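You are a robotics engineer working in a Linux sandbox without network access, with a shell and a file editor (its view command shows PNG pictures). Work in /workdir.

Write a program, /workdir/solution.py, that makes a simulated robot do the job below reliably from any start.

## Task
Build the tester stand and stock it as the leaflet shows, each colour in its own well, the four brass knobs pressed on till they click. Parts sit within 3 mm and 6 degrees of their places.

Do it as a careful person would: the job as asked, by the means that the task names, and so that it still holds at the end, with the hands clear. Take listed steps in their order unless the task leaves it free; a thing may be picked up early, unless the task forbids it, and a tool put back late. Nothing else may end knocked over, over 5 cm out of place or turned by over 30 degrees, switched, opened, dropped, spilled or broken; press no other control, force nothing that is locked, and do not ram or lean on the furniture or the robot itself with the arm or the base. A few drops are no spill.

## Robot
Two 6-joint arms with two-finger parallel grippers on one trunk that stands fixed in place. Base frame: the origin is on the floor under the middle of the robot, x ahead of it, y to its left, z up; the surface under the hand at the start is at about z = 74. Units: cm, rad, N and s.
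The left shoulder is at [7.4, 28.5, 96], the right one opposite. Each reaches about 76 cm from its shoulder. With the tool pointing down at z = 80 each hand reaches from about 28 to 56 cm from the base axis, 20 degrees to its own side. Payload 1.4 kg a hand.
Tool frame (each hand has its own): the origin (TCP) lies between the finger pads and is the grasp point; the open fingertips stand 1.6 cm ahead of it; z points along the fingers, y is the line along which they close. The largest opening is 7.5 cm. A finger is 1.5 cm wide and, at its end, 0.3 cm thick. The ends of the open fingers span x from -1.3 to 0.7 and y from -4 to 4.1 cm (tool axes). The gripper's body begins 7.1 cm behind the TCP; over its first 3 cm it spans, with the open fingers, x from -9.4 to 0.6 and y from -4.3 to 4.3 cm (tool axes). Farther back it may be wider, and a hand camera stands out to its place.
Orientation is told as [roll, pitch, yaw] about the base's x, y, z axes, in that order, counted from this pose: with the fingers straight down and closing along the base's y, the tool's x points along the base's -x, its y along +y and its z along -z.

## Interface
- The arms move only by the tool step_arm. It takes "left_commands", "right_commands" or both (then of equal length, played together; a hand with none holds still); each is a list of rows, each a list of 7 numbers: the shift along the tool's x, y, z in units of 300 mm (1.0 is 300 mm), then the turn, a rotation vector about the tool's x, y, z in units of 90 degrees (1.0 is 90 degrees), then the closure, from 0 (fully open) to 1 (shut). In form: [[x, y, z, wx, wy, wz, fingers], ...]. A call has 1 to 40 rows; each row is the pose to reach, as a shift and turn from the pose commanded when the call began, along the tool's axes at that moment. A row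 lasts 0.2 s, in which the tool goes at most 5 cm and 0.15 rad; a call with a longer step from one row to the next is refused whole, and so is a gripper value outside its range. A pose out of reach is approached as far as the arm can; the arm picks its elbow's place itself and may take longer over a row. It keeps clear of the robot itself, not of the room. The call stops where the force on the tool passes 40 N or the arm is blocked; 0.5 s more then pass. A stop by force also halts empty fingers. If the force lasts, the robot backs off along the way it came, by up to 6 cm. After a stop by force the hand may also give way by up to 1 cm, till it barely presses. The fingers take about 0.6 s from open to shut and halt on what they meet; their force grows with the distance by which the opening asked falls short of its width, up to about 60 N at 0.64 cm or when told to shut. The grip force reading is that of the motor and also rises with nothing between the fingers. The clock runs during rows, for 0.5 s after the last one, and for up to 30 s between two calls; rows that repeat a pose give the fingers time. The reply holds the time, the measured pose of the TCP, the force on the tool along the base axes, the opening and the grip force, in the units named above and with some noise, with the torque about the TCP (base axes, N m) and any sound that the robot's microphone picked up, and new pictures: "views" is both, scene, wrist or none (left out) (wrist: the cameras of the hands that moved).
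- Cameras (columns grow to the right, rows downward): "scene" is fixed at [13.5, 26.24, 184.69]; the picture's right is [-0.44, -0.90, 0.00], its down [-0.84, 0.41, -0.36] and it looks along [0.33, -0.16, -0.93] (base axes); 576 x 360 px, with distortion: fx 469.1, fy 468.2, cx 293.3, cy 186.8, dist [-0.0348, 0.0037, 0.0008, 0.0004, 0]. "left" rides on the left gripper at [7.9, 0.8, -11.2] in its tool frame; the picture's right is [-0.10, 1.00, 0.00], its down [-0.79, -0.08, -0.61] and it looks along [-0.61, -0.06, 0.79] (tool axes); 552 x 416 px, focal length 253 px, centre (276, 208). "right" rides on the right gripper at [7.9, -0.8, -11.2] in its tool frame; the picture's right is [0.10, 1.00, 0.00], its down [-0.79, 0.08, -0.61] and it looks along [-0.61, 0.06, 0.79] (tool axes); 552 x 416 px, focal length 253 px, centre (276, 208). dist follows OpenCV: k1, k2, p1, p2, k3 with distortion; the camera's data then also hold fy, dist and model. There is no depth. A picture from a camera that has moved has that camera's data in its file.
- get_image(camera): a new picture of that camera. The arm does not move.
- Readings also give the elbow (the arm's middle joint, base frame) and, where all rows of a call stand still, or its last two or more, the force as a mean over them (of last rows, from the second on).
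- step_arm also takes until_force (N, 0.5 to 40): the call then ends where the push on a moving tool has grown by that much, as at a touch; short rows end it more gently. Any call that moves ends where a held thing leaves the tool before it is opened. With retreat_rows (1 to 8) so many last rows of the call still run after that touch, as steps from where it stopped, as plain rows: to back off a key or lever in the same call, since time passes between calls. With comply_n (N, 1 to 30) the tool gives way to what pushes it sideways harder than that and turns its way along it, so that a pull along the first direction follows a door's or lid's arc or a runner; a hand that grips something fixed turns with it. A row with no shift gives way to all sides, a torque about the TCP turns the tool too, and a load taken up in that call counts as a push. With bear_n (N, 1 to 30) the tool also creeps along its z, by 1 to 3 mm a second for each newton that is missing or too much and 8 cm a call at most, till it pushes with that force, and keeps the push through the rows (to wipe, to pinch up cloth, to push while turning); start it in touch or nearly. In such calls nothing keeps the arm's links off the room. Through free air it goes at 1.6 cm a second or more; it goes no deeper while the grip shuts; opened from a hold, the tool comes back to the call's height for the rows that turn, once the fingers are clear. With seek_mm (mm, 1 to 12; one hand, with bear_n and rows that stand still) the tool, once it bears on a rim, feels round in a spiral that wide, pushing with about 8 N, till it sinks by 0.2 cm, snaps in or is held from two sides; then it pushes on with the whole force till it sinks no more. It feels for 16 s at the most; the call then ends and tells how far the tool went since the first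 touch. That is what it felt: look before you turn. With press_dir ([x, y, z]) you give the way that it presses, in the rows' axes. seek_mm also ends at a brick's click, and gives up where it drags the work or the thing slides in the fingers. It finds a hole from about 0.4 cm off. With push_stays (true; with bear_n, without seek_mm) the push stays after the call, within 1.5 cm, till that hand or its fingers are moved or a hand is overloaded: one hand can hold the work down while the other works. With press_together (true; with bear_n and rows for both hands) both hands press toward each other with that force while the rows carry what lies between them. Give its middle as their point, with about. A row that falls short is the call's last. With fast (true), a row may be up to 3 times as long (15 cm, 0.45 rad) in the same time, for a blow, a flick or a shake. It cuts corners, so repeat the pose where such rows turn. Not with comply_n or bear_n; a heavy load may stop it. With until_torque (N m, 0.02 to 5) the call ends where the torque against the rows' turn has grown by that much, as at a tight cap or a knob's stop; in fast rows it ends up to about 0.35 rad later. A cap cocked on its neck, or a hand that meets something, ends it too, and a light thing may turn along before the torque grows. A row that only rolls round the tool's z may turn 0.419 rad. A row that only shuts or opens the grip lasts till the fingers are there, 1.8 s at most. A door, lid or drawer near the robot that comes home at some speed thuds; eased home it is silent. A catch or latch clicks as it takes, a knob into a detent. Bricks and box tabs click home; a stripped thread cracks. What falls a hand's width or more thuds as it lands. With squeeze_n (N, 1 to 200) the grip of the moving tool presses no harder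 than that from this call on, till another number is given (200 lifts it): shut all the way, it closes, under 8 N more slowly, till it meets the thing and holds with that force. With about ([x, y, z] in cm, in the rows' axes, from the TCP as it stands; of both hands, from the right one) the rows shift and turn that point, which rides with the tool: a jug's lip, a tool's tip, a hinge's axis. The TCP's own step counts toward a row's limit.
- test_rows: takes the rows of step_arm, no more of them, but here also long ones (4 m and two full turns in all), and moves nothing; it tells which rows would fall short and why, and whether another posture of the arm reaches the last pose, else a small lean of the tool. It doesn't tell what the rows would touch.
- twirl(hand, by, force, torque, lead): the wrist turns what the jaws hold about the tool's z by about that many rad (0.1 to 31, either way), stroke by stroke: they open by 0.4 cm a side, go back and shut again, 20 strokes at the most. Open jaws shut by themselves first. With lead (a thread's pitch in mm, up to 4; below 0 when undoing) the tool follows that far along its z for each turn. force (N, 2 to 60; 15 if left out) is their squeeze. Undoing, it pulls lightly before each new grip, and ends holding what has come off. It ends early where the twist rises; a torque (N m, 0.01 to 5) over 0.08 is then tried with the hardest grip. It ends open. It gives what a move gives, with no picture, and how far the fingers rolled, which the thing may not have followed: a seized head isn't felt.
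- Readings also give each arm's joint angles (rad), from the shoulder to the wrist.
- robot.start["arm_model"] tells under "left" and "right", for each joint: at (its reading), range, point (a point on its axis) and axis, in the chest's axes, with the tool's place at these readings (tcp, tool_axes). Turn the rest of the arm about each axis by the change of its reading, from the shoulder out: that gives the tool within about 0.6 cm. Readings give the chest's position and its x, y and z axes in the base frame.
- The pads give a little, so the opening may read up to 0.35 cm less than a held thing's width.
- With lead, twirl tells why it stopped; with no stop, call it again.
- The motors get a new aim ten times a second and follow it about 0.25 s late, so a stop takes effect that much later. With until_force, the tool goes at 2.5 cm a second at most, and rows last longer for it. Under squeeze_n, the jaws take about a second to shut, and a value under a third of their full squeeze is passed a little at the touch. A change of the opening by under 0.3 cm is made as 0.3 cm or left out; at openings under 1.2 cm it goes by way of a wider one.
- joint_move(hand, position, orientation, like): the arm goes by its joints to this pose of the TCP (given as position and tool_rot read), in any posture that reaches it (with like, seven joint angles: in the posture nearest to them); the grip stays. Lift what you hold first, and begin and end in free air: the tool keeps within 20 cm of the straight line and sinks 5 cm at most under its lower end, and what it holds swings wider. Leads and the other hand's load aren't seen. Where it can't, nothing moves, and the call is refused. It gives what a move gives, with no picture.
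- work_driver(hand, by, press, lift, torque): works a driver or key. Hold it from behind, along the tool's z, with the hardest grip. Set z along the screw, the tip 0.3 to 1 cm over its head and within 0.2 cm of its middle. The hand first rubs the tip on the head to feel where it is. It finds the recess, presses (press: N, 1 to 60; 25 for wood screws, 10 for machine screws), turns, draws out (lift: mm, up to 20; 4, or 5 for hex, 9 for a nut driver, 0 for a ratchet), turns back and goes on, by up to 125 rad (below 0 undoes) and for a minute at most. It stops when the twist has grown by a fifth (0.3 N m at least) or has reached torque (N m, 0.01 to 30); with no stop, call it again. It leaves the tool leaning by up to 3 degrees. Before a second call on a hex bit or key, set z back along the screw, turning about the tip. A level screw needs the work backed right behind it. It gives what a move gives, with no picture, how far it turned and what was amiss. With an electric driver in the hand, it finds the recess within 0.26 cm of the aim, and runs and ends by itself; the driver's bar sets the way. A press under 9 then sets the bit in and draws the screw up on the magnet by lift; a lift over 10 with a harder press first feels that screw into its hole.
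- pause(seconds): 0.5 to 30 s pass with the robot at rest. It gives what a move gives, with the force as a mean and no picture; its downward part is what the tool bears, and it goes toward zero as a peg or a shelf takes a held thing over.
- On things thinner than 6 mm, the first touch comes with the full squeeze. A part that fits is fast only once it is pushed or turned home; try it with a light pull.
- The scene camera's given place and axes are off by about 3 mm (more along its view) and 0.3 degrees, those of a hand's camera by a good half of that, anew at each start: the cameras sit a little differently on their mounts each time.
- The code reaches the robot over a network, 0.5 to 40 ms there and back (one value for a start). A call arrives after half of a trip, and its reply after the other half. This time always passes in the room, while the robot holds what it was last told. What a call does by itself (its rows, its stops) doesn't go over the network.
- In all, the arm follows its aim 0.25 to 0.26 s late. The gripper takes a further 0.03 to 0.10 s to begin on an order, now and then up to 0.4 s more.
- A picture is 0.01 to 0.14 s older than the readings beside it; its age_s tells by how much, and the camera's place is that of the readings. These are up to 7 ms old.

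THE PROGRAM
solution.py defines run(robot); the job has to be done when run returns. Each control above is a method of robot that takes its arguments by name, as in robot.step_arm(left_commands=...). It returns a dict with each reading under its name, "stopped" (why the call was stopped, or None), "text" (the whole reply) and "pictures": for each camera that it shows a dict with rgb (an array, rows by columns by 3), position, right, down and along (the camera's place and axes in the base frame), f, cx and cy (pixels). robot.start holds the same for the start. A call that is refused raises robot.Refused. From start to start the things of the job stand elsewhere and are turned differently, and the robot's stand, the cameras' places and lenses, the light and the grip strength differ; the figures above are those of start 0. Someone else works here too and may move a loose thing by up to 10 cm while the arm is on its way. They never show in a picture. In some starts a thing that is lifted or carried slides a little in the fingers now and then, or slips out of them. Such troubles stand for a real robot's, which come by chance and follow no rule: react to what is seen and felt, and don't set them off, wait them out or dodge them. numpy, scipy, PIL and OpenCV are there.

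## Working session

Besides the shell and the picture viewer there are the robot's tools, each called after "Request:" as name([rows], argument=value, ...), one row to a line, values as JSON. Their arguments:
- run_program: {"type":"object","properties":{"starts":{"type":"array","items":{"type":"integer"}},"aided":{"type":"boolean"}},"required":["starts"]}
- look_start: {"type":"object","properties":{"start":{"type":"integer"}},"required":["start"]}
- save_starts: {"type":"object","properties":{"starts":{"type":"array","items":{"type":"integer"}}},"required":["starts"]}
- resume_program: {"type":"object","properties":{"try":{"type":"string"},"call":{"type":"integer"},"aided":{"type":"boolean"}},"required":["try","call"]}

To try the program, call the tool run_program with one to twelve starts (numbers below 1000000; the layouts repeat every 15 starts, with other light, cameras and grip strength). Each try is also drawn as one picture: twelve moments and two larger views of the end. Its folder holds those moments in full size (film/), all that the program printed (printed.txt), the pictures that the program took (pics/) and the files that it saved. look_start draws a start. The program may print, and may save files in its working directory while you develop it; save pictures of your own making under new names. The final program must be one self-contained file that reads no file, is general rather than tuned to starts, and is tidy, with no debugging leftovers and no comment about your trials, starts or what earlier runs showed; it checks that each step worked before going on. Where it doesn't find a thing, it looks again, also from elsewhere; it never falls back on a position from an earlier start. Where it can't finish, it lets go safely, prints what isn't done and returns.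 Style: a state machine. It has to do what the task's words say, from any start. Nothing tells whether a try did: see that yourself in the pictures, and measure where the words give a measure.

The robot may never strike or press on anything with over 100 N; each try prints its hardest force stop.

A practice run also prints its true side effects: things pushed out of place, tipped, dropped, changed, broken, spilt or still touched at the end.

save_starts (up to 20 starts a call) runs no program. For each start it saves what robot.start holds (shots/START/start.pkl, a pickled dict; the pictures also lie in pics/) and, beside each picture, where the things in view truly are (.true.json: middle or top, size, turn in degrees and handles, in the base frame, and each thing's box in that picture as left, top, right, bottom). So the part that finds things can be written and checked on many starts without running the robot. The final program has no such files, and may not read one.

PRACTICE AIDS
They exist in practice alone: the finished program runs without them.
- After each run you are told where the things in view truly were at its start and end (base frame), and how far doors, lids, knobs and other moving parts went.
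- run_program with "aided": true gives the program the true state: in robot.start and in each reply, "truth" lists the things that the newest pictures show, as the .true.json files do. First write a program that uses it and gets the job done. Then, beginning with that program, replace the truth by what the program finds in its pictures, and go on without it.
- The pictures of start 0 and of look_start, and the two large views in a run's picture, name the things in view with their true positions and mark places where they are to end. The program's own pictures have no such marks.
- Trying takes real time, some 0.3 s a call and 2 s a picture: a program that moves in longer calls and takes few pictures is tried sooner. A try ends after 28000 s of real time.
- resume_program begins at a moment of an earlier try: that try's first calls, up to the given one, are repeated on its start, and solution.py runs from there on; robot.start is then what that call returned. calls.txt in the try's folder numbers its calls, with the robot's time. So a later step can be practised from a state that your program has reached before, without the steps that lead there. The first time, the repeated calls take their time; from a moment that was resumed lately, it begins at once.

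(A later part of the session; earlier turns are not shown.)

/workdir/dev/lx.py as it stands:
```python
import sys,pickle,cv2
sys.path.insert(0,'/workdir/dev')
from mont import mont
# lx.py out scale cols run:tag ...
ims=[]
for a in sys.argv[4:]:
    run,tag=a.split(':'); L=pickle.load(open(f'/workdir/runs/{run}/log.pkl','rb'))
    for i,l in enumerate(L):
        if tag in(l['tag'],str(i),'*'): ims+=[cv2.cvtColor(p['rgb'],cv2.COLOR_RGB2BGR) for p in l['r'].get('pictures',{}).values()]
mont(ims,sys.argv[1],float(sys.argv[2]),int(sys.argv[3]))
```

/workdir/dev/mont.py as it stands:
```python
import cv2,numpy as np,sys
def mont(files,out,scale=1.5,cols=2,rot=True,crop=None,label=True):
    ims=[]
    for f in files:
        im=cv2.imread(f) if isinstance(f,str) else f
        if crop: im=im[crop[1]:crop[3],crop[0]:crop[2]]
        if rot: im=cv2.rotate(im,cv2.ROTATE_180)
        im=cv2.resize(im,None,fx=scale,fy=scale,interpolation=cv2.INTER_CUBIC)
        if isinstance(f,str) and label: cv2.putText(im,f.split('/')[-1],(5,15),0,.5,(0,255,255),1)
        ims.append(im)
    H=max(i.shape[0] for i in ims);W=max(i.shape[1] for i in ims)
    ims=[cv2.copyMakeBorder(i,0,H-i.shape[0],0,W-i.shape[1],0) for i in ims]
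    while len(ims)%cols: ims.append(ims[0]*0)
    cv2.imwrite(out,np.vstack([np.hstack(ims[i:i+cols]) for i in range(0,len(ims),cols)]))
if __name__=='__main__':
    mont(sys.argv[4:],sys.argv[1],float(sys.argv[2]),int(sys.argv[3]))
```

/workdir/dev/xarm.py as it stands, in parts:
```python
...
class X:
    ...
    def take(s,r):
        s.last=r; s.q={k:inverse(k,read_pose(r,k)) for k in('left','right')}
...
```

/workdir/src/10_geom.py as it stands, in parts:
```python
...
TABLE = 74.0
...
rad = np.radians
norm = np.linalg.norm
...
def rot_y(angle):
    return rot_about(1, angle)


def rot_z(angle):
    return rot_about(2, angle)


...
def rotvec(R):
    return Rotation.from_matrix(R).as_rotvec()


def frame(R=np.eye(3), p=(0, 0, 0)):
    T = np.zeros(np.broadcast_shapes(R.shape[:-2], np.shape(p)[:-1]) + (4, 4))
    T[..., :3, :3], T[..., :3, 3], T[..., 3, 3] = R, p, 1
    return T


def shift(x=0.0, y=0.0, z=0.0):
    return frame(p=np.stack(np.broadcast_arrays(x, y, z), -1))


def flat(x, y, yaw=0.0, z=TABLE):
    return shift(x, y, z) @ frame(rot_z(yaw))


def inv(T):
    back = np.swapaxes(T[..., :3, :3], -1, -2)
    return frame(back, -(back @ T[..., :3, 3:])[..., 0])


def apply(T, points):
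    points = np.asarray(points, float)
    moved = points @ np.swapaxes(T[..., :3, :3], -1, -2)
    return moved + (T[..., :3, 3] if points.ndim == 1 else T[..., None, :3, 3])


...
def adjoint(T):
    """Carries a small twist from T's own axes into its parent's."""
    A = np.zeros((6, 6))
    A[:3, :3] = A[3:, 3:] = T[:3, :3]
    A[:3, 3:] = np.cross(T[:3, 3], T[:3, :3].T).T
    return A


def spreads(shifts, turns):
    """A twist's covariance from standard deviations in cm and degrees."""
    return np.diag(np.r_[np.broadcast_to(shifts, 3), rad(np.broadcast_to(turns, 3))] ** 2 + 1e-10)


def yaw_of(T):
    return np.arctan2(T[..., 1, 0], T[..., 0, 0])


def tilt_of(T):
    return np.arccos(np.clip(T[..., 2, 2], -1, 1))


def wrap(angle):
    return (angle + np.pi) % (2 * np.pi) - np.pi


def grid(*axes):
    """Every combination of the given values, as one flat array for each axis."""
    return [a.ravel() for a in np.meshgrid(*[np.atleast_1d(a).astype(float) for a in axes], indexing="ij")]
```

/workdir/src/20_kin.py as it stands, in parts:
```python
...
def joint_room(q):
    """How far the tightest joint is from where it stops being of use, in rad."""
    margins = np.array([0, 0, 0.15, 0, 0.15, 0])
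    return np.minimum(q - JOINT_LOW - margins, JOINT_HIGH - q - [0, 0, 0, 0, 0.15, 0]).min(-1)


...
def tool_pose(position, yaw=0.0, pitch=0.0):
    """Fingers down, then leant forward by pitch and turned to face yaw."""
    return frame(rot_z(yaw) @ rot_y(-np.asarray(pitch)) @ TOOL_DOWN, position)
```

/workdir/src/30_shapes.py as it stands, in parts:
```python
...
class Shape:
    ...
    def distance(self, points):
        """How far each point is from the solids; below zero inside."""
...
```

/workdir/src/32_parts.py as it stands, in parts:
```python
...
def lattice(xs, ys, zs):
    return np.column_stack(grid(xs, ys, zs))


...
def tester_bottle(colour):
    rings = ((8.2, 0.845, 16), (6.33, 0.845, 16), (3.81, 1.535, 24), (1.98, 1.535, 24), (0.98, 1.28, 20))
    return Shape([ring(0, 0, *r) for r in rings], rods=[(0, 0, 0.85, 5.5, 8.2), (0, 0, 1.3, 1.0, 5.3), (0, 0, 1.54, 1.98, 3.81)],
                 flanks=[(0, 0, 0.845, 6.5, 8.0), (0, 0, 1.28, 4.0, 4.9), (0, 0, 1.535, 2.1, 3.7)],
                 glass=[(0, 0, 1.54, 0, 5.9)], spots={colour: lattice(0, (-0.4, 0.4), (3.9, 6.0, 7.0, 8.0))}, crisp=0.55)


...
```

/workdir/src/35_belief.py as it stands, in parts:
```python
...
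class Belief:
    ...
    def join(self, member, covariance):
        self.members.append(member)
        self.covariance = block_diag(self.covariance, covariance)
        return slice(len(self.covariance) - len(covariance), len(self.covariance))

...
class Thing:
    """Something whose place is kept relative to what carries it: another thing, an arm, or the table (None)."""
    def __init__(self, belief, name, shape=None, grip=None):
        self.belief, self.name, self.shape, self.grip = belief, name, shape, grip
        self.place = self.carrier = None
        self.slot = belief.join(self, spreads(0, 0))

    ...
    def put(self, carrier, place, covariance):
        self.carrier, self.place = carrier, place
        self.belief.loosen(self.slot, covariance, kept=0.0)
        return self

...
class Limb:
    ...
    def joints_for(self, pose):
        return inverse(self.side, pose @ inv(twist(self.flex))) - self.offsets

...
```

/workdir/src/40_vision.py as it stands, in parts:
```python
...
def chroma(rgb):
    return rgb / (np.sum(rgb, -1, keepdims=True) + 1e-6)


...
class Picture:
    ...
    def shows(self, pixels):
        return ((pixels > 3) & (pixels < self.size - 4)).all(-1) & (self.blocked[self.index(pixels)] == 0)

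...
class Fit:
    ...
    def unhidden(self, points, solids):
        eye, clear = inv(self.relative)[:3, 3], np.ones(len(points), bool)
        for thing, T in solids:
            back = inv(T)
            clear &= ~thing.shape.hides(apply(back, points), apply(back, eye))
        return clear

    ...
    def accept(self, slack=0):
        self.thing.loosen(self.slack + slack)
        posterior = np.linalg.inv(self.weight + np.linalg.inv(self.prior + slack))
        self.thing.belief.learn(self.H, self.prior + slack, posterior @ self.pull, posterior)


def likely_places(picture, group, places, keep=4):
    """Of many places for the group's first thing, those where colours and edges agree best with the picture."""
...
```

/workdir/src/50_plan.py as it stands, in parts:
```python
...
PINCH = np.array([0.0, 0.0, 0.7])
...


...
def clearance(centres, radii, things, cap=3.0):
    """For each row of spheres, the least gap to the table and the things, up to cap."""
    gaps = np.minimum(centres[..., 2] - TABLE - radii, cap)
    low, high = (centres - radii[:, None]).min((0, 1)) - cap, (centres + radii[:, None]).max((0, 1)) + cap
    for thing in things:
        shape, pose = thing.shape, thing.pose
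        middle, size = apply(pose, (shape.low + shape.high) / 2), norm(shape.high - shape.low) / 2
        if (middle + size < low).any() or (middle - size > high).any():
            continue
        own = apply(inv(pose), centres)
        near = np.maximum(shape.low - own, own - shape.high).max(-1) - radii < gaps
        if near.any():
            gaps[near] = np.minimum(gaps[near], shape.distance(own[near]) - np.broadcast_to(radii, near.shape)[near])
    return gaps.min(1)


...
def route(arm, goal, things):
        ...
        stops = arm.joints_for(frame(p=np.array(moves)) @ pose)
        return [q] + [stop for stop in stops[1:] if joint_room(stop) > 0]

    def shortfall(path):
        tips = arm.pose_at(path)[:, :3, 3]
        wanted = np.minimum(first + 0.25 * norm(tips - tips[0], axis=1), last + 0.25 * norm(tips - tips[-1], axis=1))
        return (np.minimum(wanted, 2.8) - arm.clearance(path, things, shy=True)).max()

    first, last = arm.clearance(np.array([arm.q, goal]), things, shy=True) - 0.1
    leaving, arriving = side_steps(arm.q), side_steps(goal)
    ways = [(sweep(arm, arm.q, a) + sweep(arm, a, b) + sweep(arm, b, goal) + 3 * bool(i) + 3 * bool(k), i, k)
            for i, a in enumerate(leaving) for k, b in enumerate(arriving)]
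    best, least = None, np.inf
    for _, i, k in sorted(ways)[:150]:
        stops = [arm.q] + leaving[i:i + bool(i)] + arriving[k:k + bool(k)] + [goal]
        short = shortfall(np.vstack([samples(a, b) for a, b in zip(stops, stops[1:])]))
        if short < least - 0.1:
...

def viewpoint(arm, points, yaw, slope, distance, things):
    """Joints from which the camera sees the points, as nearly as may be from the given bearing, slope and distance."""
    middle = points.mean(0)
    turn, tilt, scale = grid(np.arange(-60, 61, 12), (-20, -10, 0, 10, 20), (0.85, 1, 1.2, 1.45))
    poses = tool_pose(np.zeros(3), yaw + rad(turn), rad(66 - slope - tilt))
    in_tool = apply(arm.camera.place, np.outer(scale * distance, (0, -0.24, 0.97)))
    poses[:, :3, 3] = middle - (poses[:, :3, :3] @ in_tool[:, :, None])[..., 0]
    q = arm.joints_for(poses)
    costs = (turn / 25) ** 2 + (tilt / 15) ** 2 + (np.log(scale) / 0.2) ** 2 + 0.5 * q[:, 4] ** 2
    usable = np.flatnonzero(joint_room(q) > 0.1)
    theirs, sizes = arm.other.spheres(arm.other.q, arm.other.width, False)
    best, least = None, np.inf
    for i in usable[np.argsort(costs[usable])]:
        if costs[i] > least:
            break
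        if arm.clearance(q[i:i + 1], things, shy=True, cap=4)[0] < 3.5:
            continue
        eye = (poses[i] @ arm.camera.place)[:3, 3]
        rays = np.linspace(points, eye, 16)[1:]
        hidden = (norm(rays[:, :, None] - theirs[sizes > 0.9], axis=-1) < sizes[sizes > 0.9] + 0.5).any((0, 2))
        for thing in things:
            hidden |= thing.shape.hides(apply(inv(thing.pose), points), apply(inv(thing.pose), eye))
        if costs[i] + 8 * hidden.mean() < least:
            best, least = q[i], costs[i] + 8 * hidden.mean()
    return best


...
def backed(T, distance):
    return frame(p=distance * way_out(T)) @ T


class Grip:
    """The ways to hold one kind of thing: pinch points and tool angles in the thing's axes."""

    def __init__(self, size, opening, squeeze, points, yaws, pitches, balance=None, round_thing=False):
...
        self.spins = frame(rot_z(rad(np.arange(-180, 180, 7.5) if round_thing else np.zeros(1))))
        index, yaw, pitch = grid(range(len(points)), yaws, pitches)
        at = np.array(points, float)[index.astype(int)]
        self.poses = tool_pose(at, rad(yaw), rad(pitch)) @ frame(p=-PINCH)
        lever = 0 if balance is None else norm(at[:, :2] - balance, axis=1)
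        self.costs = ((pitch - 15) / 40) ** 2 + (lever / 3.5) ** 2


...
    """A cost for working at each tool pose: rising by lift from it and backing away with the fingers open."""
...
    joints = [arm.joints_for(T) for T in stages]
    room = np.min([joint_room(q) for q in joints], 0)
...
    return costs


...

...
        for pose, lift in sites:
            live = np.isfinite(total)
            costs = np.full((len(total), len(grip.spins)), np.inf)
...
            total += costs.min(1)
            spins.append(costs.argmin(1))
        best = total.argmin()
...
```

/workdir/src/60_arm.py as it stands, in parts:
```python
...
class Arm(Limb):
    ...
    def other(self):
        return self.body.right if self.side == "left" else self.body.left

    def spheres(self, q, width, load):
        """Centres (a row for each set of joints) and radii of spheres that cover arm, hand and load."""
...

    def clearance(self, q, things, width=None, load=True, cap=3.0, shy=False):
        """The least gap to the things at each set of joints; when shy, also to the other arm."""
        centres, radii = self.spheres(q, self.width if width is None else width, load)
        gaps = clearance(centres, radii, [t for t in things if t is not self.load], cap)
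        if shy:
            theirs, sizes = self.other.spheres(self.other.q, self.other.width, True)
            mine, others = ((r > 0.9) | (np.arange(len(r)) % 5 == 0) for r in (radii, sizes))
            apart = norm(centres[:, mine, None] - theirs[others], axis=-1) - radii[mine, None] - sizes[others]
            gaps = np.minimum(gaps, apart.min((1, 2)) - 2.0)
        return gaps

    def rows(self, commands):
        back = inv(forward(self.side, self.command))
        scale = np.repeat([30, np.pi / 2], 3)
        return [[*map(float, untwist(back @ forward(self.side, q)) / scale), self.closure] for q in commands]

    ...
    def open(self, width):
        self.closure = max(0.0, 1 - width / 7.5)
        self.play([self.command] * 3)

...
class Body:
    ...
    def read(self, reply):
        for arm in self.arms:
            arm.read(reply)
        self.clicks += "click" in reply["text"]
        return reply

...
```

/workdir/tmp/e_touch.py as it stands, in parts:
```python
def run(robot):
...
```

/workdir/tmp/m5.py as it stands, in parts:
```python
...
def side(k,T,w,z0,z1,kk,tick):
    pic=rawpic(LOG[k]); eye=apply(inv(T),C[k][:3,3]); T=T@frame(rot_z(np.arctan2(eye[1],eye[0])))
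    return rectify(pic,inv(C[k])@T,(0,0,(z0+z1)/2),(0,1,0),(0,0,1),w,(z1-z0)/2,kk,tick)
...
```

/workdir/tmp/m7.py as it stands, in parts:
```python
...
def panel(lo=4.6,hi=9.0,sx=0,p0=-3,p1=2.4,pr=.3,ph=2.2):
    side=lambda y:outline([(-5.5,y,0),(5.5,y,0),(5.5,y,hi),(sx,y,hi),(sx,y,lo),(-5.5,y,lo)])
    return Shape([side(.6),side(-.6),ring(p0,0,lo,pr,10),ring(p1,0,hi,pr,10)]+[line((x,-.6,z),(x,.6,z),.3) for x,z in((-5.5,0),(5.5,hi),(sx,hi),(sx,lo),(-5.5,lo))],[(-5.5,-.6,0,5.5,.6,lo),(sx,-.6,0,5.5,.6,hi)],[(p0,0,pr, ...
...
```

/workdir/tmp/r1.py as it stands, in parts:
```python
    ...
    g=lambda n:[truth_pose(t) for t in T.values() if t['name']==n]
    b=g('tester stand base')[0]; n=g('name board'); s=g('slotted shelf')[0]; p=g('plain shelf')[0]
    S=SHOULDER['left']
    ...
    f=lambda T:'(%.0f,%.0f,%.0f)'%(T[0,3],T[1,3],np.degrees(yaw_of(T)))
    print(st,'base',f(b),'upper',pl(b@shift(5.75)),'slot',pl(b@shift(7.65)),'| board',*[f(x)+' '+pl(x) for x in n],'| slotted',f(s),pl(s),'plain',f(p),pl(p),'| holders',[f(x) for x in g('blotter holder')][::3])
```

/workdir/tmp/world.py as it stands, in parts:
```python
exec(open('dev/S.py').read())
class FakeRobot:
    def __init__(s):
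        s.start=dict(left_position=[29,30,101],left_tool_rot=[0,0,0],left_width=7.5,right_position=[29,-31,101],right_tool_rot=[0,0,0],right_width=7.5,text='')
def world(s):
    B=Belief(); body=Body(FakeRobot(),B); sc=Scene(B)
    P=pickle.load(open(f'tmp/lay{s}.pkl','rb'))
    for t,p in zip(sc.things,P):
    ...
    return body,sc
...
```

View /workdir/tmp/m.png

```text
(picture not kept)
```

```bash
cd /workdir && python3 - <<'EOF'
import re
p='src/50_plan.py'; s=open(p).read()
a=s.index('class Grip:')
s=s[:a]+'''class Grip:
    """The ways to hold one kind of thing: pinch points and tool angles in the thing's axes."""

    def __init__(self, size, opening, squeeze, points, yaws, pitches, balance=None, round_thing=False):
        self.size, self.opening, self.squeeze, self.round = size, opening, squeeze, round_thing
        self.spins = frame(rot_z(rad(np.arange(-180, 180, 7.5) if round_thing else np.zeros(1))))
        index, yaw, pitch = grid(range(len(points)), yaws, pitches)
        at = np.array(points, float)[index.astype(int)]
        self.poses = tool_pose(at, rad(yaw), rad(pitch)) @ frame(p=-PINCH)
        lever = 0 if balance is None else norm(at[:, :2] - balance, axis=1)
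        self.costs = ((pitch - 15) / 40) ** 2 + (lever / 3.5) ** 2


def awkwardness(arm, poses, lift, width, things=None):
    """A cost for working at each tool pose: rising by lift from it and backing away with the fingers open."""
    stages = [shift(z=lift) @ poses, backed(poses, STAND_OFF)] + ([] if things is None else [poses, backed(poses, 2.0)])
    joints = [arm.joints_for(T) for T in stages]
    room = np.min([joint_room(q) for q in joints], 0)
    costs = 3 * np.maximum(1 - room / 0.3, 0) ** 2 + 0.5 * joints[0][..., 4] ** 2 + 0.1 * joints[0][..., 5] ** 2
    costs[room < 0.03] = np.inf
    usable = np.isfinite(costs)
    if things is not None and usable.any():
        gap = np.min([arm.clearance(q[usable], things, width, load=False, cap=1.2, tips=False) for q in joints], 0)
        costs[usable] += np.where(gap > 0.05, 6 * np.maximum(1 - gap / 0.8, 0) ** 2, np.inf)
    return costs


class Grasp:
    """An arm's best way to hold a thing at several sites, each the thing's pose and how far it is lifted there."""

    def __init__(self, arm, thing, sites, things):
        grip, total, spins = thing.grip, thing.grip.costs.copy(), []
        for pose, lift in sites:
            live = np.isfinite(total)
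            costs = np.full((len(total), len(grip.spins)), np.inf)
            costs[live] = awkwardness(arm, (pose @ grip.spins)[None] @ grip.poses[live, None], lift, grip.opening, things)
            total += costs.min(1)
            spins.append(costs.argmin(1))
        best = total.argmin()
        self.arm, self.thing, self.cost = arm, thing, total[best]
        self.holds = [grip.spins[spin[best]] @ grip.poses[best] for spin in spins]


def best_grasp(arms, thing, sites, things):
    return min((Grasp(arm, thing, sites, things) for arm in arms), key=lambda grasp: grasp.cost)


PANEL_GRIP = Grip(1.2, 2.6, 45, [(x, 0, z) for x in (1.2, 2.2, 3.4) for z in (6.5, 7.6)] + [(x, 0, 3.2) for x in (-4, -2.5, -1)],
                  0, range(5, 75, 5), balance=(0.9, 0))
SHELF_PITCHES = list(range(-35, 50, 5))
PLAIN_GRIP = Grip(5.0, 6.8, 50, lattice(0, (-2, 0, 2, 4), 1.3), (-90, 90), SHELF_PITCHES, balance=(0, 0))
SLOTTED_GRIP = Grip(5.6, 7.4, 50, lattice(0, (-2, 0, 2, 4), 1.3), (-90, 90), SHELF_PITCHES, balance=(0, 0))
BOARD_GRIP = Grip(0.4, 2.6, 60, lattice(0, (0, 2, 3.5, 5, 6.3), (10.5, 9)), -90, range(10, 90, 5), balance=(0, 0))
KNOB_GRIP = Grip(1.36, 3.0, 45, [(0, 0, 1.3)], 0, range(10, 60, 5), round_thing=True)
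HOLDER_GRIP = Grip(1.2, 2.6, 25, [(0, 0, 2.6)], range(-60, 61, 10), range(10, 60, 5))
TESTER_GRIP = Grip(1.7, 3.8, 30, [(0, 0, 7.3)], 0, range(10, 65, 5), round_thing=True)
JAR_GRIP = Grip(4.15, 6.2, 30, [(0, 0, 3.4)], 0, range(10, 60, 5), round_thing=True)
BASE_GRIP = Grip(3.95, 5.4, 60, [(FRONT_ROW_X, 13.05, BASE_TOP + 0.4)], 0, range(5, 55, 5))
RACK_GRIP = Grip(4.1, 5.2, 60, lattice((-3.8, -1.5), np.mean(POCKET_YS), RACK_TOP + 0.1), 0, range(10, 60, 5))
'''
s=s.replace("LINK_RADIUS = 4.2\n","LINK_RADIUS, STAND_OFF = 4.2, 4.5\n")
open(p,'w').write(s)
EOF
python3 dev/lx.py tmp/a.png 1 1 007_start0:leaflet; python3 - <<'EOF'
import cv2
im=cv2.imread('/workdir/tmp/a.png'); cv2.imwrite('/workdir/tmp/a.png',cv2.resize(im[255:350,280:400],None,fx=7,fy=7,interpolation=cv2.INTER_CUBIC))
EOF
```

```text
(no output)
```

View /workdir/tmp/a.png

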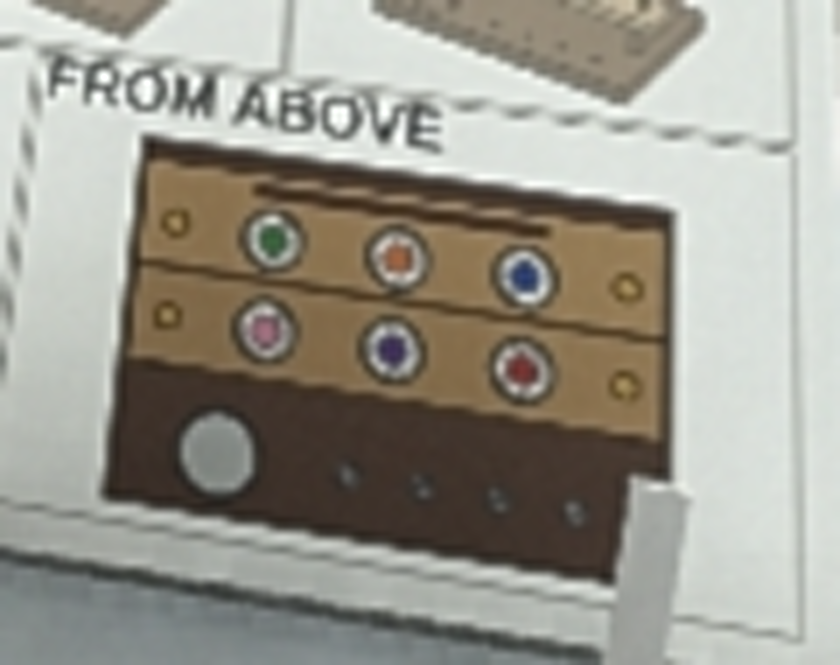

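```bash
cd /workdir && python3 - <<'EOF'
p='src/50_plan.py'; s=open(p).read()
s=s.replace("""    stages = [shift(z=lift) @ poses, backed(poses, STAND_OFF)] + ([] if things is None else [poses, backed(poses, 2.0)])""",
"""    stages = [shift(z=lift) @ poses, backed(poses, STAND_OFF)] + ([] if things is None else [shift(z=0.4) @ poses, backed(poses, 2.0)])""")
s=s.replace(", cap=1.2, tips=False)",", cap=1.2)")
s=s.replace('''"""For each row of spheres, the least gap to the table and the things, up to cap."""
    gaps = np.minimum(centres[..., 2] - TABLE - radii, cap)''','''"""For each row of spheres, the least gap to the things, up to cap."""
    gaps = np.full(centres.shape[:2], float(cap))''')
s=s.replace('''def viewpoint(arm, points, yaw, slope, distance, things):
    """Joints from which the camera sees the points, as nearly as may be from the given bearing, slope and distance."""''',
'''def viewpoint(arm, points, yaw, slope, distance, things, other_at=()):
    """Joints from which the camera sees the points, as nearly as may be from the given bearing, slope and distance.

    They keep clear of the other arm, also at the joints that it is yet to take.
    """''')
s=s.replace('''    theirs, sizes = arm.other.spheres(arm.other.q, arm.other.width, False)
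    best, least = None, np.inf
    for i in usable[np.argsort(costs[usable])]:
        if costs[i] > least:
            break
        if arm.clearance(q[i:i + 1], things, shy=True, cap=4)[0] < 3.5:
            continue
''','''    others = [arm.other.q, *other_at]
    theirs, sizes = arm.other.spheres(others[-1], arm.other.width, False)
    best, least = None, np.inf
    for i in usable[np.argsort(costs[usable])]:
        if costs[i] > least:
            break
        if arm.clearance(q[i:i + 1], things, cap=4, other_at=others)[0] < 3.5:
            continue
''')
s=s.replace("arm.clearance(path, things, shy=True)","arm.clearance(path, things, other_at=[arm.other.q])").replace("things, shy=True) - 0.1","things, other_at=[arm.other.q]) - 0.1")
open(p,'w').write(s)

p='src/35_belief.py'; s=open(p).read()
s=s.replace("        self.place = self.carrier = None\n","        self.place = self.carrier = self.seat = self.home = None\n")
open(p,'w').write(s)
EOF
cat > src/55_scene.py <<'EOF'


# ---------------------------------------------------------------- the things on the table

TESTER_COLOURS = ("green", "orange", "blue", "pink", "purple", "red")
SEATED = spreads((0.05, 0.05, 0.03), (0.3, 0.3, 0.4))


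def sliding(distance, degrees):
    return spreads((distance, distance, 0), (0, 0, degrees))


class Seat:
    """A place on a carrier (None for the table), and how deep a thing goes into it."""

    def __init__(self, carrier, place, depth=0.0):
        self.carrier, self.place, self.depth = carrier, place, depth

    @property
    def pose(self):
        return self.place if self.carrier is None else self.carrier.pose @ self.place

    @property
    def guides(self):
        """The things that have to be seen to know where the seat is."""
        return [self.carrier] if self.carrier else []


class ShelfSeat(Seat):
    """A pair of pins, wherever the panels stand in their slots."""

    def __init__(self, base, panels, pin, hole_x):
        self.carrier, self.panels, self.pin, self.hole_x, self.depth = base, panels, pin, hole_x, PIN

    @property
    def place(self):
        right, left = (apply(panel.place, (self.pin[0], 0, self.pin[1])) for panel in self.panels)
        across = left - right
        return frame(rot_z(np.arctan2(-across[0], across[1])), (left + right) / 2) @ shift(-self.hole_x)

    @property
    def guides(self):
        return self.panels


class Scene:
    def __init__(self, belief):
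        self.belief, self.things = belief, []
        self.base = self.add("base", BASE, BASE_GRIP)
        self.rack = self.add("rack", RACK, RACK_GRIP)
        self.panels = [self.add("side panel", PANEL, PANEL_GRIP, Seat(self.rack, shift(0, y, 0.6), 1.4)) for y in POCKET_YS]
        self.board = self.add("name board", BOARD, BOARD_GRIP, Seat(self.rack, shift(-1.5, 4.2, 0.4), 1.6))
        self.upper = self.add("slotted shelf", SLOTTED_SHELF, SLOTTED_GRIP)
        self.lower = self.add("plain shelf", PLAIN_SHELF, PLAIN_GRIP)
        self.tray = self.add("tray", TRAY)
        self.knobs = [self.add("knob", KNOB, KNOB_GRIP, Seat(self.tray, shift(-2.2, y, TRAY_TOP))) for y in TRAY_YS]
        self.holders = [self.add("blotter holder", HOLDER, HOLDER_GRIP, Seat(self.tray, shift(2.2, y, 0.6), PEG)) for y in TRAY_YS]
        self.easel = self.add("easel", EASEL)
        self.leaflet = self.add("leaflet", LEAFLET).put(self.easel, shift(z=0.55) @ frame(rot_y(rad(30))), spreads(0, 0))
        self.testers = {colour: self.add(f"{colour} tester", tester_bottle(colour), TESTER_GRIP) for colour in TESTER_COLOURS}
        self.jar = self.add("jar", JAR, JAR_GRIP)

    def add(self, name, shape, grip=None, seat=None):
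        thing = Thing(self.belief, name, shape, grip)
        self.things.append(thing)
        if seat:
            thing.put(seat.carrier, seat.place, SEATED).seat = seat
        return thing

    def group(self, first, without=()):
        """A thing and all that rests on it."""
        return [first] + [t for part in self.things if part.carrier is first and part not in without for t in self.group(part, without)]

    def known(self, without=()):
        return [t for t in self.things if t.known and t not in without]

    def on_table(self):
        return [t for t in self.things if t.carrier is None]

    def missing(self):
        return [t for t in self.on_table() if not t.known]

    def room_around(self, thing, poses):
        """The gap between the thing, were it at each of the poses, and all that doesn't rest on it."""
        low, high = thing.shape.low, thing.shape.high
        points = apply(poses, lattice(*(np.linspace(a, b, int((b - a) / 2) + 3) for a, b in zip(low[:2], high[:2])), 0.7))
        return clearance(points, np.zeros(points.shape[1]), self.known(without=self.group(thing)))

    def find(self, picture, thing):
        """Searches the picture for a thing standing anywhere on the table; True if it is there."""
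        before = thing.carrier, thing.place
        small = thing.shape.high[1] < 3
        step, yaws = (0.5, 0) if small else (1.0, rad(np.arange(-48, 49, 6)))
        places = flat(*grid(np.arange(21, 68 if small else 80, step), np.arange(-62, 58, step), yaws))
        thing.put(None, flat(0, 0), spreads(0, 0))
        best, best_merit = None, 0
        for place in likely_places(picture, self.group(thing), places):
            thing.place = place
            if self.room_around(thing, place[None])[0] < -0.65:
                continue
            fit = Fit(picture, self.group(thing), self.known(), sliding(0.6 * step, 3)).run()
            tint = fit.tint() or 0
            merit = (fit.share + tint - thing.shape.crisp - 0.45) * fit.count
            if fit.count > 0.2 * len(fit.edges) + 30 and fit.share > thing.shape.crisp and tint > 0.35 and merit > best_merit:
                best, best_merit = (place, fit), merit
        if best is None:
            thing.put(*before, sliding(0.5, 2))
            return False
        thing.place = best[0]
        best[1].accept(sliding(4, 15))
        thing.seat, thing.home = None, thing.pose
        return True

    def slacks(self, thing):
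        """How far the thing may have gone unnoticed: as a rule, and after a mishap."""
        if thing.carrier is None:
            return sliding(0.02, 0.08), sliding(0.6, 3)
        if isinstance(thing.carrier, Thing):
            return spreads(0.005, 0.02), spreads(0.25, 2.5)
        to_own = adjoint(inv(thing.place) @ frame(p=PINCH))
        return [to_own @ spreads((cm, 0.1 * cm, cm), (degrees / 8, degrees, degrees / 8)) @ to_own.T for cm, degrees in ((0.02, 0.2), (0.5, 8))]

    def observe(self, picture, group, needed):
        """Fits a group to the picture: True if it is there, False if it plainly isn't, None if that can't be told."""
        crisp, verdict = group[0].shape.crisp, None
        for slack in self.slacks(group[0]):
            fit = Fit(picture, group, self.known(), slack)
            if fit.count < (14 if needed else 40):
                break
            fit.run()
            if fit.share > crisp - 0.07 and fit.surprise < 4.5:
                fit.accept()
                return True
            if fit.share < crisp - 0.25 or (fit.tint() or 1) < 0.15:
                verdict = False
            elif not needed:
                break
        return verdict

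    def study(self, picture, needed=()):
        """Corrects the camera and all things in sight, the needed ones each by itself. Returns those that were seen."""
        roots = [t for t in self.on_table() if t.known]
        parts = [t for t in needed if t.carrier is not None]
        seen = []
        for thing in roots + parts:
            verdict = self.observe(picture, self.group(thing, parts), thing in needed)
            if verdict or verdict is False and thing.carrier is None and self.find(picture, thing):
                seen.append(thing)
        return seen

    def read_plan(self, picture):
        """The testers in the order of the leaflet's plan, or None unless its colours are plain to see."""
        fit = Fit(picture, [self.leaflet], self.known(), spreads(0.1, 0.3)).run()
        dots = np.array(PLAN_DOTS)
        pixels = picture.pixels(apply(fit.relative, dots[:, None] + lattice(0, (-0.1, 0, 0.1), (-0.1, 0, 0.1))))
        if fit.share < 0.6 or not picture.shows(pixels).all() or not fit.unhidden(dots, fit.solids).all():
            return None
        printed = chroma(picture.colour[picture.index(pixels)].mean(1))
        misses = norm(printed[:, None] - chroma(np.array([COLOURS[name] for name in TESTER_COLOURS])), axis=2)
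        rows, order = linear_sum_assignment(misses ** 2)
        return [self.testers[TESTER_COLOURS[i]] for i in order] if misses[rows, order].max() < 0.13 else None
EOF
cat > src/57_steps.py <<'EOF'


# ---------------------------------------------------------------- the steps, and making them possible

LIFT, EASY_ENOUGH, SHOVE_COST = 1.0, 3.0, 2.0
MAY_STAY_CM, MAY_STAY_TURN = 4.2, rad(26)


class Step:
    """Putting one thing into its seat; with a stopover, it may change hands there."""

    def __init__(self, thing, seat, stopover=None, clicks=False):
        self.thing, self.seat, self.stopover, self.clicks, self.mishaps = thing, seat, stopover, clicks, 0

    @property
    def sites(self):
        depth = self.thing.seat.depth if self.thing.seat else 0.0
        return [(self.thing.pose, depth + LIFT), (self.seat.pose, self.seat.depth + LIFT)]

    def error(self):
        """How far the thing is from its seat, in cm and degrees; a round thing may face any way."""
        off = inv(self.seat.pose) @ self.thing.pose
        return norm(off[:3, 3]), np.degrees(tilt_of(off) if self.thing.grip.round else norm(rotvec(off[:3, :3])))


def leaflet_steps(scene, testers):
    base, (right, left) = scene.base, scene.panels
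    left_slot, right_slot = (Seat(base, shift(SLOT_X, y, BASE_TOP - PANEL_DEPTH), PANEL_DEPTH) for y in SIDE_YS)
    pins = [Seat(panel, shift(x, 0, z + SHELF_TOP), PIN - SHELF_TOP) for x, z in PINS[::-1] for panel in (left, right)]
    wells = [Seat(shelf, shift(x, y, SHELF_TOP - WELL_DEPTH), WELL_DEPTH)
             for shelf, x in ((scene.upper, UPPER_WELL_X), (scene.lower, 0)) for y in WELL_YS]
    holes = [Seat(base, shift(FRONT_ROW_X, y, BASE_TOP - PEG), PEG) for y in HOLDER_YS]
    return [Step(right, right_slot, stopover=left_slot), Step(left, left_slot),
            Step(scene.lower, ShelfSeat(base, scene.panels, PINS[0], 0)),
            Step(scene.upper, ShelfSeat(base, scene.panels, PINS[1], UPPER_HOLE_X)),
            *(Step(knob, pin, clicks=True) for knob, pin in zip(scene.knobs, pins)),
            Step(scene.board, Seat(scene.upper, shift(BOARD_SLOT_X, 0, SHELF_TOP - BOARD_DEPTH), BOARD_DEPTH)),
            *map(Step, testers, wells), *map(Step, scene.holders, holes),
            Step(scene.jar, Seat(base, shift(FRONT_ROW_X, JAR_Y, BASE_TOP - JAR_DEPTH), JAR_DEPTH))]


def grasp_for(arms, scene, step):
    return best_grasp(arms, step.thing, step.sites, scene.known(without=[step.thing]))


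def astray(thing, poses):
    """Whether the thing would be too far from where it was found to be left there."""
    off = inv(thing.home) @ poses
    return (norm(off[..., :2, 3], axis=-1) > MAY_STAY_CM) | (np.abs(yaw_of(off)) > MAY_STAY_TURN)


def slide(start, end, shares):
    """Poses on the table between two others."""
    shares = np.asarray(shares)[..., None]
    turn = wrap(yaw_of(end) - yaw_of(start))
    return frame(rot_z(yaw_of(start) + shares[..., 0] * turn), start[..., :3, 3] * (1 - shares) + end[..., :3, 3] * shares)


class Shove:
    """Sliding something over the table to a new pose."""

    def __init__(self, arms, scene, thing, pose):
        self.thing, self.pose = thing, pose
        self.grasp = best_grasp(arms, thing, [(thing.pose, 0.4)], scene.known(without=[thing]))
        others = scene.known(without=scene.group(thing))
        self.grasp = best_grasp(arms, thing, [(thing.pose, 0.4), (pose, 0.4)], others, allowed=self.grasp.allowed)


def shove_choices(scene, thing):
    """Poses to which a thing on the table might be slid, the present one first, and the cost of each."""
    if thing.grip is None or thing.grip.round:
        return thing.pose[None], np.zeros(1)
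    dx, dy, turn = grid((0, 2, -2, -3.8, -6.5, -10), (0, -1.5, 1.5, -3.5, 3.5, 6.5), (0, -6, 6, -14, 14, -24, 24, -38, 38))
    poses = flat(thing.pose[0, 3] + dx, thing.pose[1, 3] + dy, yaw_of(thing.pose) + rad(turn))
    room = np.minimum(*(scene.room_around(thing, slide(thing.pose, poses, np.full(len(poses), share))) for share in (0.5, 1)))
    costs = SHOVE_COST + np.hypot(dx, dy) / 8 + np.abs(turn) / 50
    if thing in (scene.base, scene.rack):
        costs += (4 if thing is scene.base else 1.5) * SHOVE_COST * astray(thing, poses)
    costs[0] = 0
    free = room >= min(1.5, room[0])
    return poses[free], costs[free]


def helpful_shove(arms, scene, step, present_cost):
    """A shove of the part, of what it stands in or of the base that makes the step worth the while; or None."""
    grip, ends = step.thing.grip, (step.thing.root, step.seat.carrier.root)
    roots = list(dict.fromkeys(ends))
    choices = [shove_choices(scene, root) for root in roots]
    holds = grip.spins[::4, None] @ grip.poses
    tables = [[price[:, None] + sum(awkwardness(arm, (poses @ inv(root.pose) @ pose)[:, None, None] @ holds, lift, grip.opening).min(1)
                                    for end, (pose, lift) in zip(ends, step.sites) if end is root)
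               for root, (poses, price) in zip(roots, choices)] for arm in arms]
    for _ in range(12):
        totals = np.array([grip.costs + sum(table.min(0) for table in own) for own in tables])
        arm, hold = np.unravel_index(totals.argmin(), totals.shape)
        picks = [table[:, hold].argmin() for table in tables[arm]]
        if not totals[arm, hold] < present_cost:
            break
        if not any(picks):
            tables[arm][0][0, hold] = np.inf
            continue
        which = np.flatnonzero(picks)[0]
        shove = Shove(arms, scene, roots[which], choices[which][0][picks[which]])
        before = [root.place for root in roots]
        for root, (poses, _), pick in zip(roots, choices, picks):
            root.place = poses[pick]
        eased = grasp_for(arms, scene, step).cost
        for root, place in zip(roots, before):
            root.place = place
        if shove.grasp.cost < 8 and eased < min(present_cost - SHOVE_COST, 8):
            return shove
        for own in tables:
            own[which][picks[which]] = np.inf
    return None
EOF
python3 - <<'EOF'
p='/workdir/src/50_plan.py'; s=open(p).read()
s=s.replace('''    def __init__(self, arm, thing, sites, things):
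        grip, total, spins = thing.grip, thing.grip.costs.copy(), []
        for pose, lift in sites:
''','''    def __init__(self, arm, thing, sites):
        grip, total, spins = thing.grip, thing.grip.costs.copy(), []
        for pose, lift, things in sites:
''').replace('''each the thing's pose and how far it is lifted there."""''','''each the thing's pose, how far it is lifted and what is around."""''')
s=s.replace('''def best_grasp(arms, thing, sites, things):
    return min((Grasp(arm, thing, sites, things) for arm in arms)''','''def best_grasp(arms, thing, sites):
    return min((Grasp(arm, thing, sites) for arm in arms)''')
open(p,'w').write(s)
p='/workdir/src/57_steps.py'; s=open(p).read()
s=s.replace('''    return best_grasp(arms, step.thing, step.sites, scene.known(without=[step.thing]))''',
'''    return best_grasp(arms, step.thing, [(*site, scene.known(without=[step.thing])) for site in step.sites])''')
s=s.replace('''        self.grasp = best_grasp(arms, thing, [(thing.pose, 0.4)], scene.known(without=[thing]))
        others = scene.known(without=scene.group(thing))
        self.grasp = best_grasp(arms, thing, [(thing.pose, 0.4), (pose, 0.4)], others, allowed=self.grasp.allowed)
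''','''        sites = [(thing.pose, 0.4, scene.known(without=[thing])), (pose, 0.4, scene.known(without=scene.group(thing)))]
        self.grasp = best_grasp(arms, thing, sites)
''')
open(p,'w').write(s)
p='/workdir/src/60_arm.py'; s=open(p).read()
a=s.index('    def clearance(self'); b=s.index('    def rows(self')
s=s[:a]+'''    def clearance(self, q, things, width=None, load=True, cap=3.0, other_at=()):
        """The least gap, at each set of joints, to the table, the things and the other arm at the joints given for it."""
        centres, radii = self.spheres(q, self.width if width is None else width, load)
        gaps = np.minimum(clearance(centres, radii, [t for t in things if t is not self.load], cap), (centres[..., 2] - radii).min(1) - TABLE)
        for joints in other_at:
            theirs, sizes = self.other.spheres(joints, self.other.width, True)
            mine, others = ((r > 0.9) | (np.arange(len(r)) % 5 == 0) for r in (radii, sizes))
            apart = norm(centres[:, mine, None] - theirs[others], axis=-1) - radii[mine, None] - sizes[others]
            gaps = np.minimum(gaps, apart.min((1, 2)) - 2.0)
        return gaps

'''+s[b:]
open(p,'w').write(s)
EOF
cat > tmp/plan1.py <<'EOF'
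exec(open('tmp/world.py').read())
for s in map(int,sys.argv[1:]):
    body,sc=world(s); out=[]; t0=time.time(); arms=body.arms
    for t in sc.on_table(): t.home=t.pose
    S=leaflet_steps(sc,list(sc.testers.values()))
    while S:
        st=S[0]; g=grasp_for(arms,sc,st)
        if g.cost>EASY_ENOUGH and st.stopover: S.insert(0,Step(st.thing,st.stopover)); st.stopover=None; continue
        if g.cost>EASY_ENOUGH:
            t1=time.time(); sh=helpful_shove(arms,sc,st,g.cost)
            if sh:
                d=sh.pose[:2,3]-sh.thing.pose[:2,3]; out.append(f'[{g.cost:.0f}:{sh.thing.name[:4]} {d[0]:.0f},{d[1]:.0f},{np.degrees(yaw_of(sh.pose)-yaw_of(sh.thing.pose)):.0f} {sh.grasp.arm.side[0]}{sh.grasp.cost:.0f} {time.time()-t1:.0f}s]'); sh.thing.place=sh.pose; continue
        if g.cost>1.5 or len(S)>11 and not st.clicks: out.append(f'{st.thing.name[:2]}{g.arm.side[0].upper()}{g.cost:.1f}@{np.degrees(np.arccos(-g.holds[0][2,2])):.0f}')
        st.thing.carrier,st.thing.place,st.thing.seat=st.seat.carrier,st.seat.place,st.seat; S.pop(0)
    print(s,' '.join(out),f'{time.time()-t0:.1f}s')
EOF
python3 tmp/plan1.py 0 1 2 3 4 5 6 7 8 9 10 11
```

```text
0 siL0.8@45 siL2.2@50 plL0.6@20 [inf:base -4,0,24 l0 0s] slL0.6@20 [inf:rack 0,0,24 l1 1s] naL0.9@40 4.0s
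1 siL0.2@30 siR0.4@30 siL0.9@35 plL1.3@45 [inf:base -2,0,24 r0 0s] slL1.0@40 [inf:rack -4,-2,24 l0 0s] naL3.6@50 4.0s
2 siL1.0@40 siL0.9@35 [6:plai 0,0,24 l0 0s] plL0.5@10 slL1.3@25 [inf:rack 0,2,24 l1 1s] naL1.3@45 3.8s
3 siL0.9@40 siR0.6@40 siL2.3@50 plR0.6@35 [inf:base -4,2,14 r0 0s] slL0.8@35 naLinf@10 4.3s
4 siL1.9@65 siR0.5@40 siL2.3@50 plL1.5@25 slL3.3@45 naLinf@10 4.1s
5 siL1.3@55 siR0.8@40 siL2.3@50 plR0.5@30 [6:base -4,0,6 l0 0s] slL1.2@40 naLinf@10 4.8s
6 siL1.1@50 siL0.9@35 plL0.5@10 slL0.9@30 naLinf@10 5.0s
7 siL0.7@35 siL2.1@50 plL2.1@10 [inf:slot 0,0,24 l0 1s] slL1.5@40 [inf:rack -4,0,38 l2 1s] [4:base 0,0,14 l0 1s] naL1.3@45 6.6s
8 siL0.7@35 siR0.2@25 siL2.3@50 plR0.8@40 slL2.3@45 [inf:rack 0,0,14 l1 0s] naL2.3@60 3.8s
9 siL1.3@50 siL2.2@50 plR1.3@45 slL1.3@40 [inf:rack 0,0,24 l1 0s] naL2.5@60 4.0s
10 siL1.3@50 siL2.2@50 plL0.5@25 [inf:base -4,2,24 l0 0s] slL0.8@20 [inf:rack -4,-2,24 l1 0s] naL2.2@60 3.9s
11 siL0.6@35 siR0.6@40 siL2.2@50 plR0.3@25 [inf:base -4,0,24 r0 0s] slL0.8@35 [inf:rack 0,0,24 l5 0s] naL1.1@45 3.6s
```

```bash
cd /workdir && cat > tmp/plan2.py <<'EOF'
exec(open('tmp/world.py').read())
for s in map(int,sys.argv[1:]):
    body,sc=world(s); arms=body.arms
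    for t in sc.on_table(): t.home=t.pose
    S=leaflet_steps(sc,list(sc.testers.values()))
    for st in S[:8]: st.thing.carrier,st.thing.place,st.thing.seat=st.seat.carrier,st.seat.place,st.seat
    st=S[8]; L=arms[0]; grip=st.thing.grip; things=sc.known(without=[st.thing])
    def show(site,tag):
        P=site[0]@grip.poses
        for nm,c in(('ik',awkwardness(L,P,site[1],grip.opening)),('full',awkwardness(L,P,site[1],grip.opening,things))):
            print(tag,nm); 
            for row in (c+grip.costs).reshape(10,-1)[[4,6,8,9]]: print('   ',' '.join('%4.1f'%v if np.isfinite(v) else '   .' for v in row))
    print('layout',s,'rack',sc.rack.pose[:2,3],np.degrees(yaw_of(sc.rack.pose)))
    show(st.sites[1],'dest')
    r=sc.rack.place; sc.rack.place=flat(r[0,3]-3.8,r[1,3],yaw_of(r)+rad(24)); print('room',sc.room_around(sc.rack,sc.rack.pose[None])); show(st.sites[0],'src')
EOF
python3 tmp/plan2.py 4 6
```

```text
layout 4 rack [70.4  29.07] 18.815443797862386
dest ik
       .    .    .    .    .    .    .    .    .  4.4  2.7  3.1  3.5  4.0  4.8  5.7
       .    .    .    .    .    .    .    .    .  4.2  3.8  4.2  4.6  5.2  6.1  7.1
       .    .    .    .    .    .    .    .    .  4.9  5.0  5.4  5.8  6.5  7.6  8.7
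       .    .    .    .    .    .    .    .  6.5  4.7  5.0  5.4  5.8  6.5  7.6  8.7
dest full
       .    .    .    .    .    .    .    .    .  4.4  2.7  3.1  3.5  4.0  4.8  5.7
       .    .    .    .    .    .    .    .    .  4.2  3.8  4.2  4.6  5.2  6.1  7.1
       .    .    .    .    .    .    .    .    .  4.9  5.0  5.4  5.8  6.5  7.6  8.7
       .    .    .    .    .    .    .    .  6.5  4.7  5.0  5.4  5.8  6.5  7.6  8.7
room [3.]
src ik
       .    .    .  2.3  1.3  1.5  1.6  1.9  2.1  2.4  2.7  3.1  3.5  3.9  4.7  5.5
       .    .    .  2.3  2.4  2.5  2.7  2.9  3.2  3.5  3.8  4.1  4.5  5.1  6.0  6.9
       .    .  4.4  3.5  3.6  3.7  3.9  4.1  4.4  4.7  5.0  5.4  5.8  6.4  7.4  8.5
       .    .  3.5  3.5  3.6  3.7  3.9  4.1  4.4  4.7  5.0  5.4  5.8  6.4  7.4  8.5
src full
       .    .    .  2.3  1.3  1.5  1.6  1.9  2.1  2.4  2.7  3.1  3.5  3.9  4.7  5.5
       .    .    .  2.3  2.4  2.5  2.7  2.9  3.2  3.5  3.8  4.1  4.5  5.1  6.0  6.9
       .    .  4.4  3.5  3.6  3.7  3.9  4.1  4.4  4.7  5.0  5.4  5.8  6.4  7.4  8.5
       .    .  3.5  3.5  3.6  3.7  3.9  4.1  4.4  4.7  5.0  5.4  5.8  6.4  7.5    .
layout 6 rack [62.37 27.29] 1.079450466694657
dest ik
       .    .    .    .    .    .    .    .  2.2  2.5  2.8  3.2  3.7  4.6  5.9  7.3
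       .    .    .    .    .    .    .  4.0  3.2  3.5  3.9  4.2  4.8  5.9  7.3    .
       .    .    .    .    .    .    .  4.8  4.4  4.8  5.1  5.5  6.1  7.3  8.9    .
       .    .    .    .    .    .  5.3  4.2  4.4  4.8  5.1  5.5  6.1  7.3  8.9    .
dest full
       .    .    .    .    .    .    .    .  2.2  2.5  2.8  3.2  3.7  4.6  5.9  7.3
       .    .    .    .    .    .    .  4.0  3.2  3.5  3.9  4.2  4.8  5.9  7.3    .
       .    .    .    .    .    .    .  4.8  4.4  4.8  5.1  5.5  6.1  7.3  8.9    .
       .    .    .    .    .    .  5.3  4.2  4.4  4.8  5.1  5.5  6.1  7.3  8.9    .
room [3.]
src ik
     1.7  1.3  1.2  1.3  1.4  1.6  1.8  2.0  2.3  2.6  3.0  3.5  4.5  6.0    .    .
     2.6  2.3  2.3  2.4  2.5  2.6  2.8  3.1  3.4  3.7  4.1  4.5  5.5  7.1    .    .
     3.7  3.5  3.5  3.6  3.7  3.9  4.1  4.3  4.6  4.9  5.3  5.8  6.8  8.3    .    .
     3.4  3.4  3.5  3.6  3.7  3.9  4.1  4.3  4.6  4.9  5.3  5.8  6.8  8.3    .    .
src full
     1.7  1.3  1.2  1.3  1.4  1.6  1.8  2.0  2.3  2.6  3.0  3.5  4.5  6.0    .    .
     2.6  2.3  2.3  2.4  2.5  2.6  2.8  3.1  3.4  3.7  4.1  4.5  5.5  7.1    .    .
     3.7  3.5  3.5  3.6  3.7  3.9  4.1  4.3  4.6  4.9  5.3  5.8  6.8  8.3    .    .
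     3.4  3.4  3.5  3.6  3.7  3.9  4.1  4.3  4.6  4.9  5.3  5.8  6.8  8.3    .    .
```

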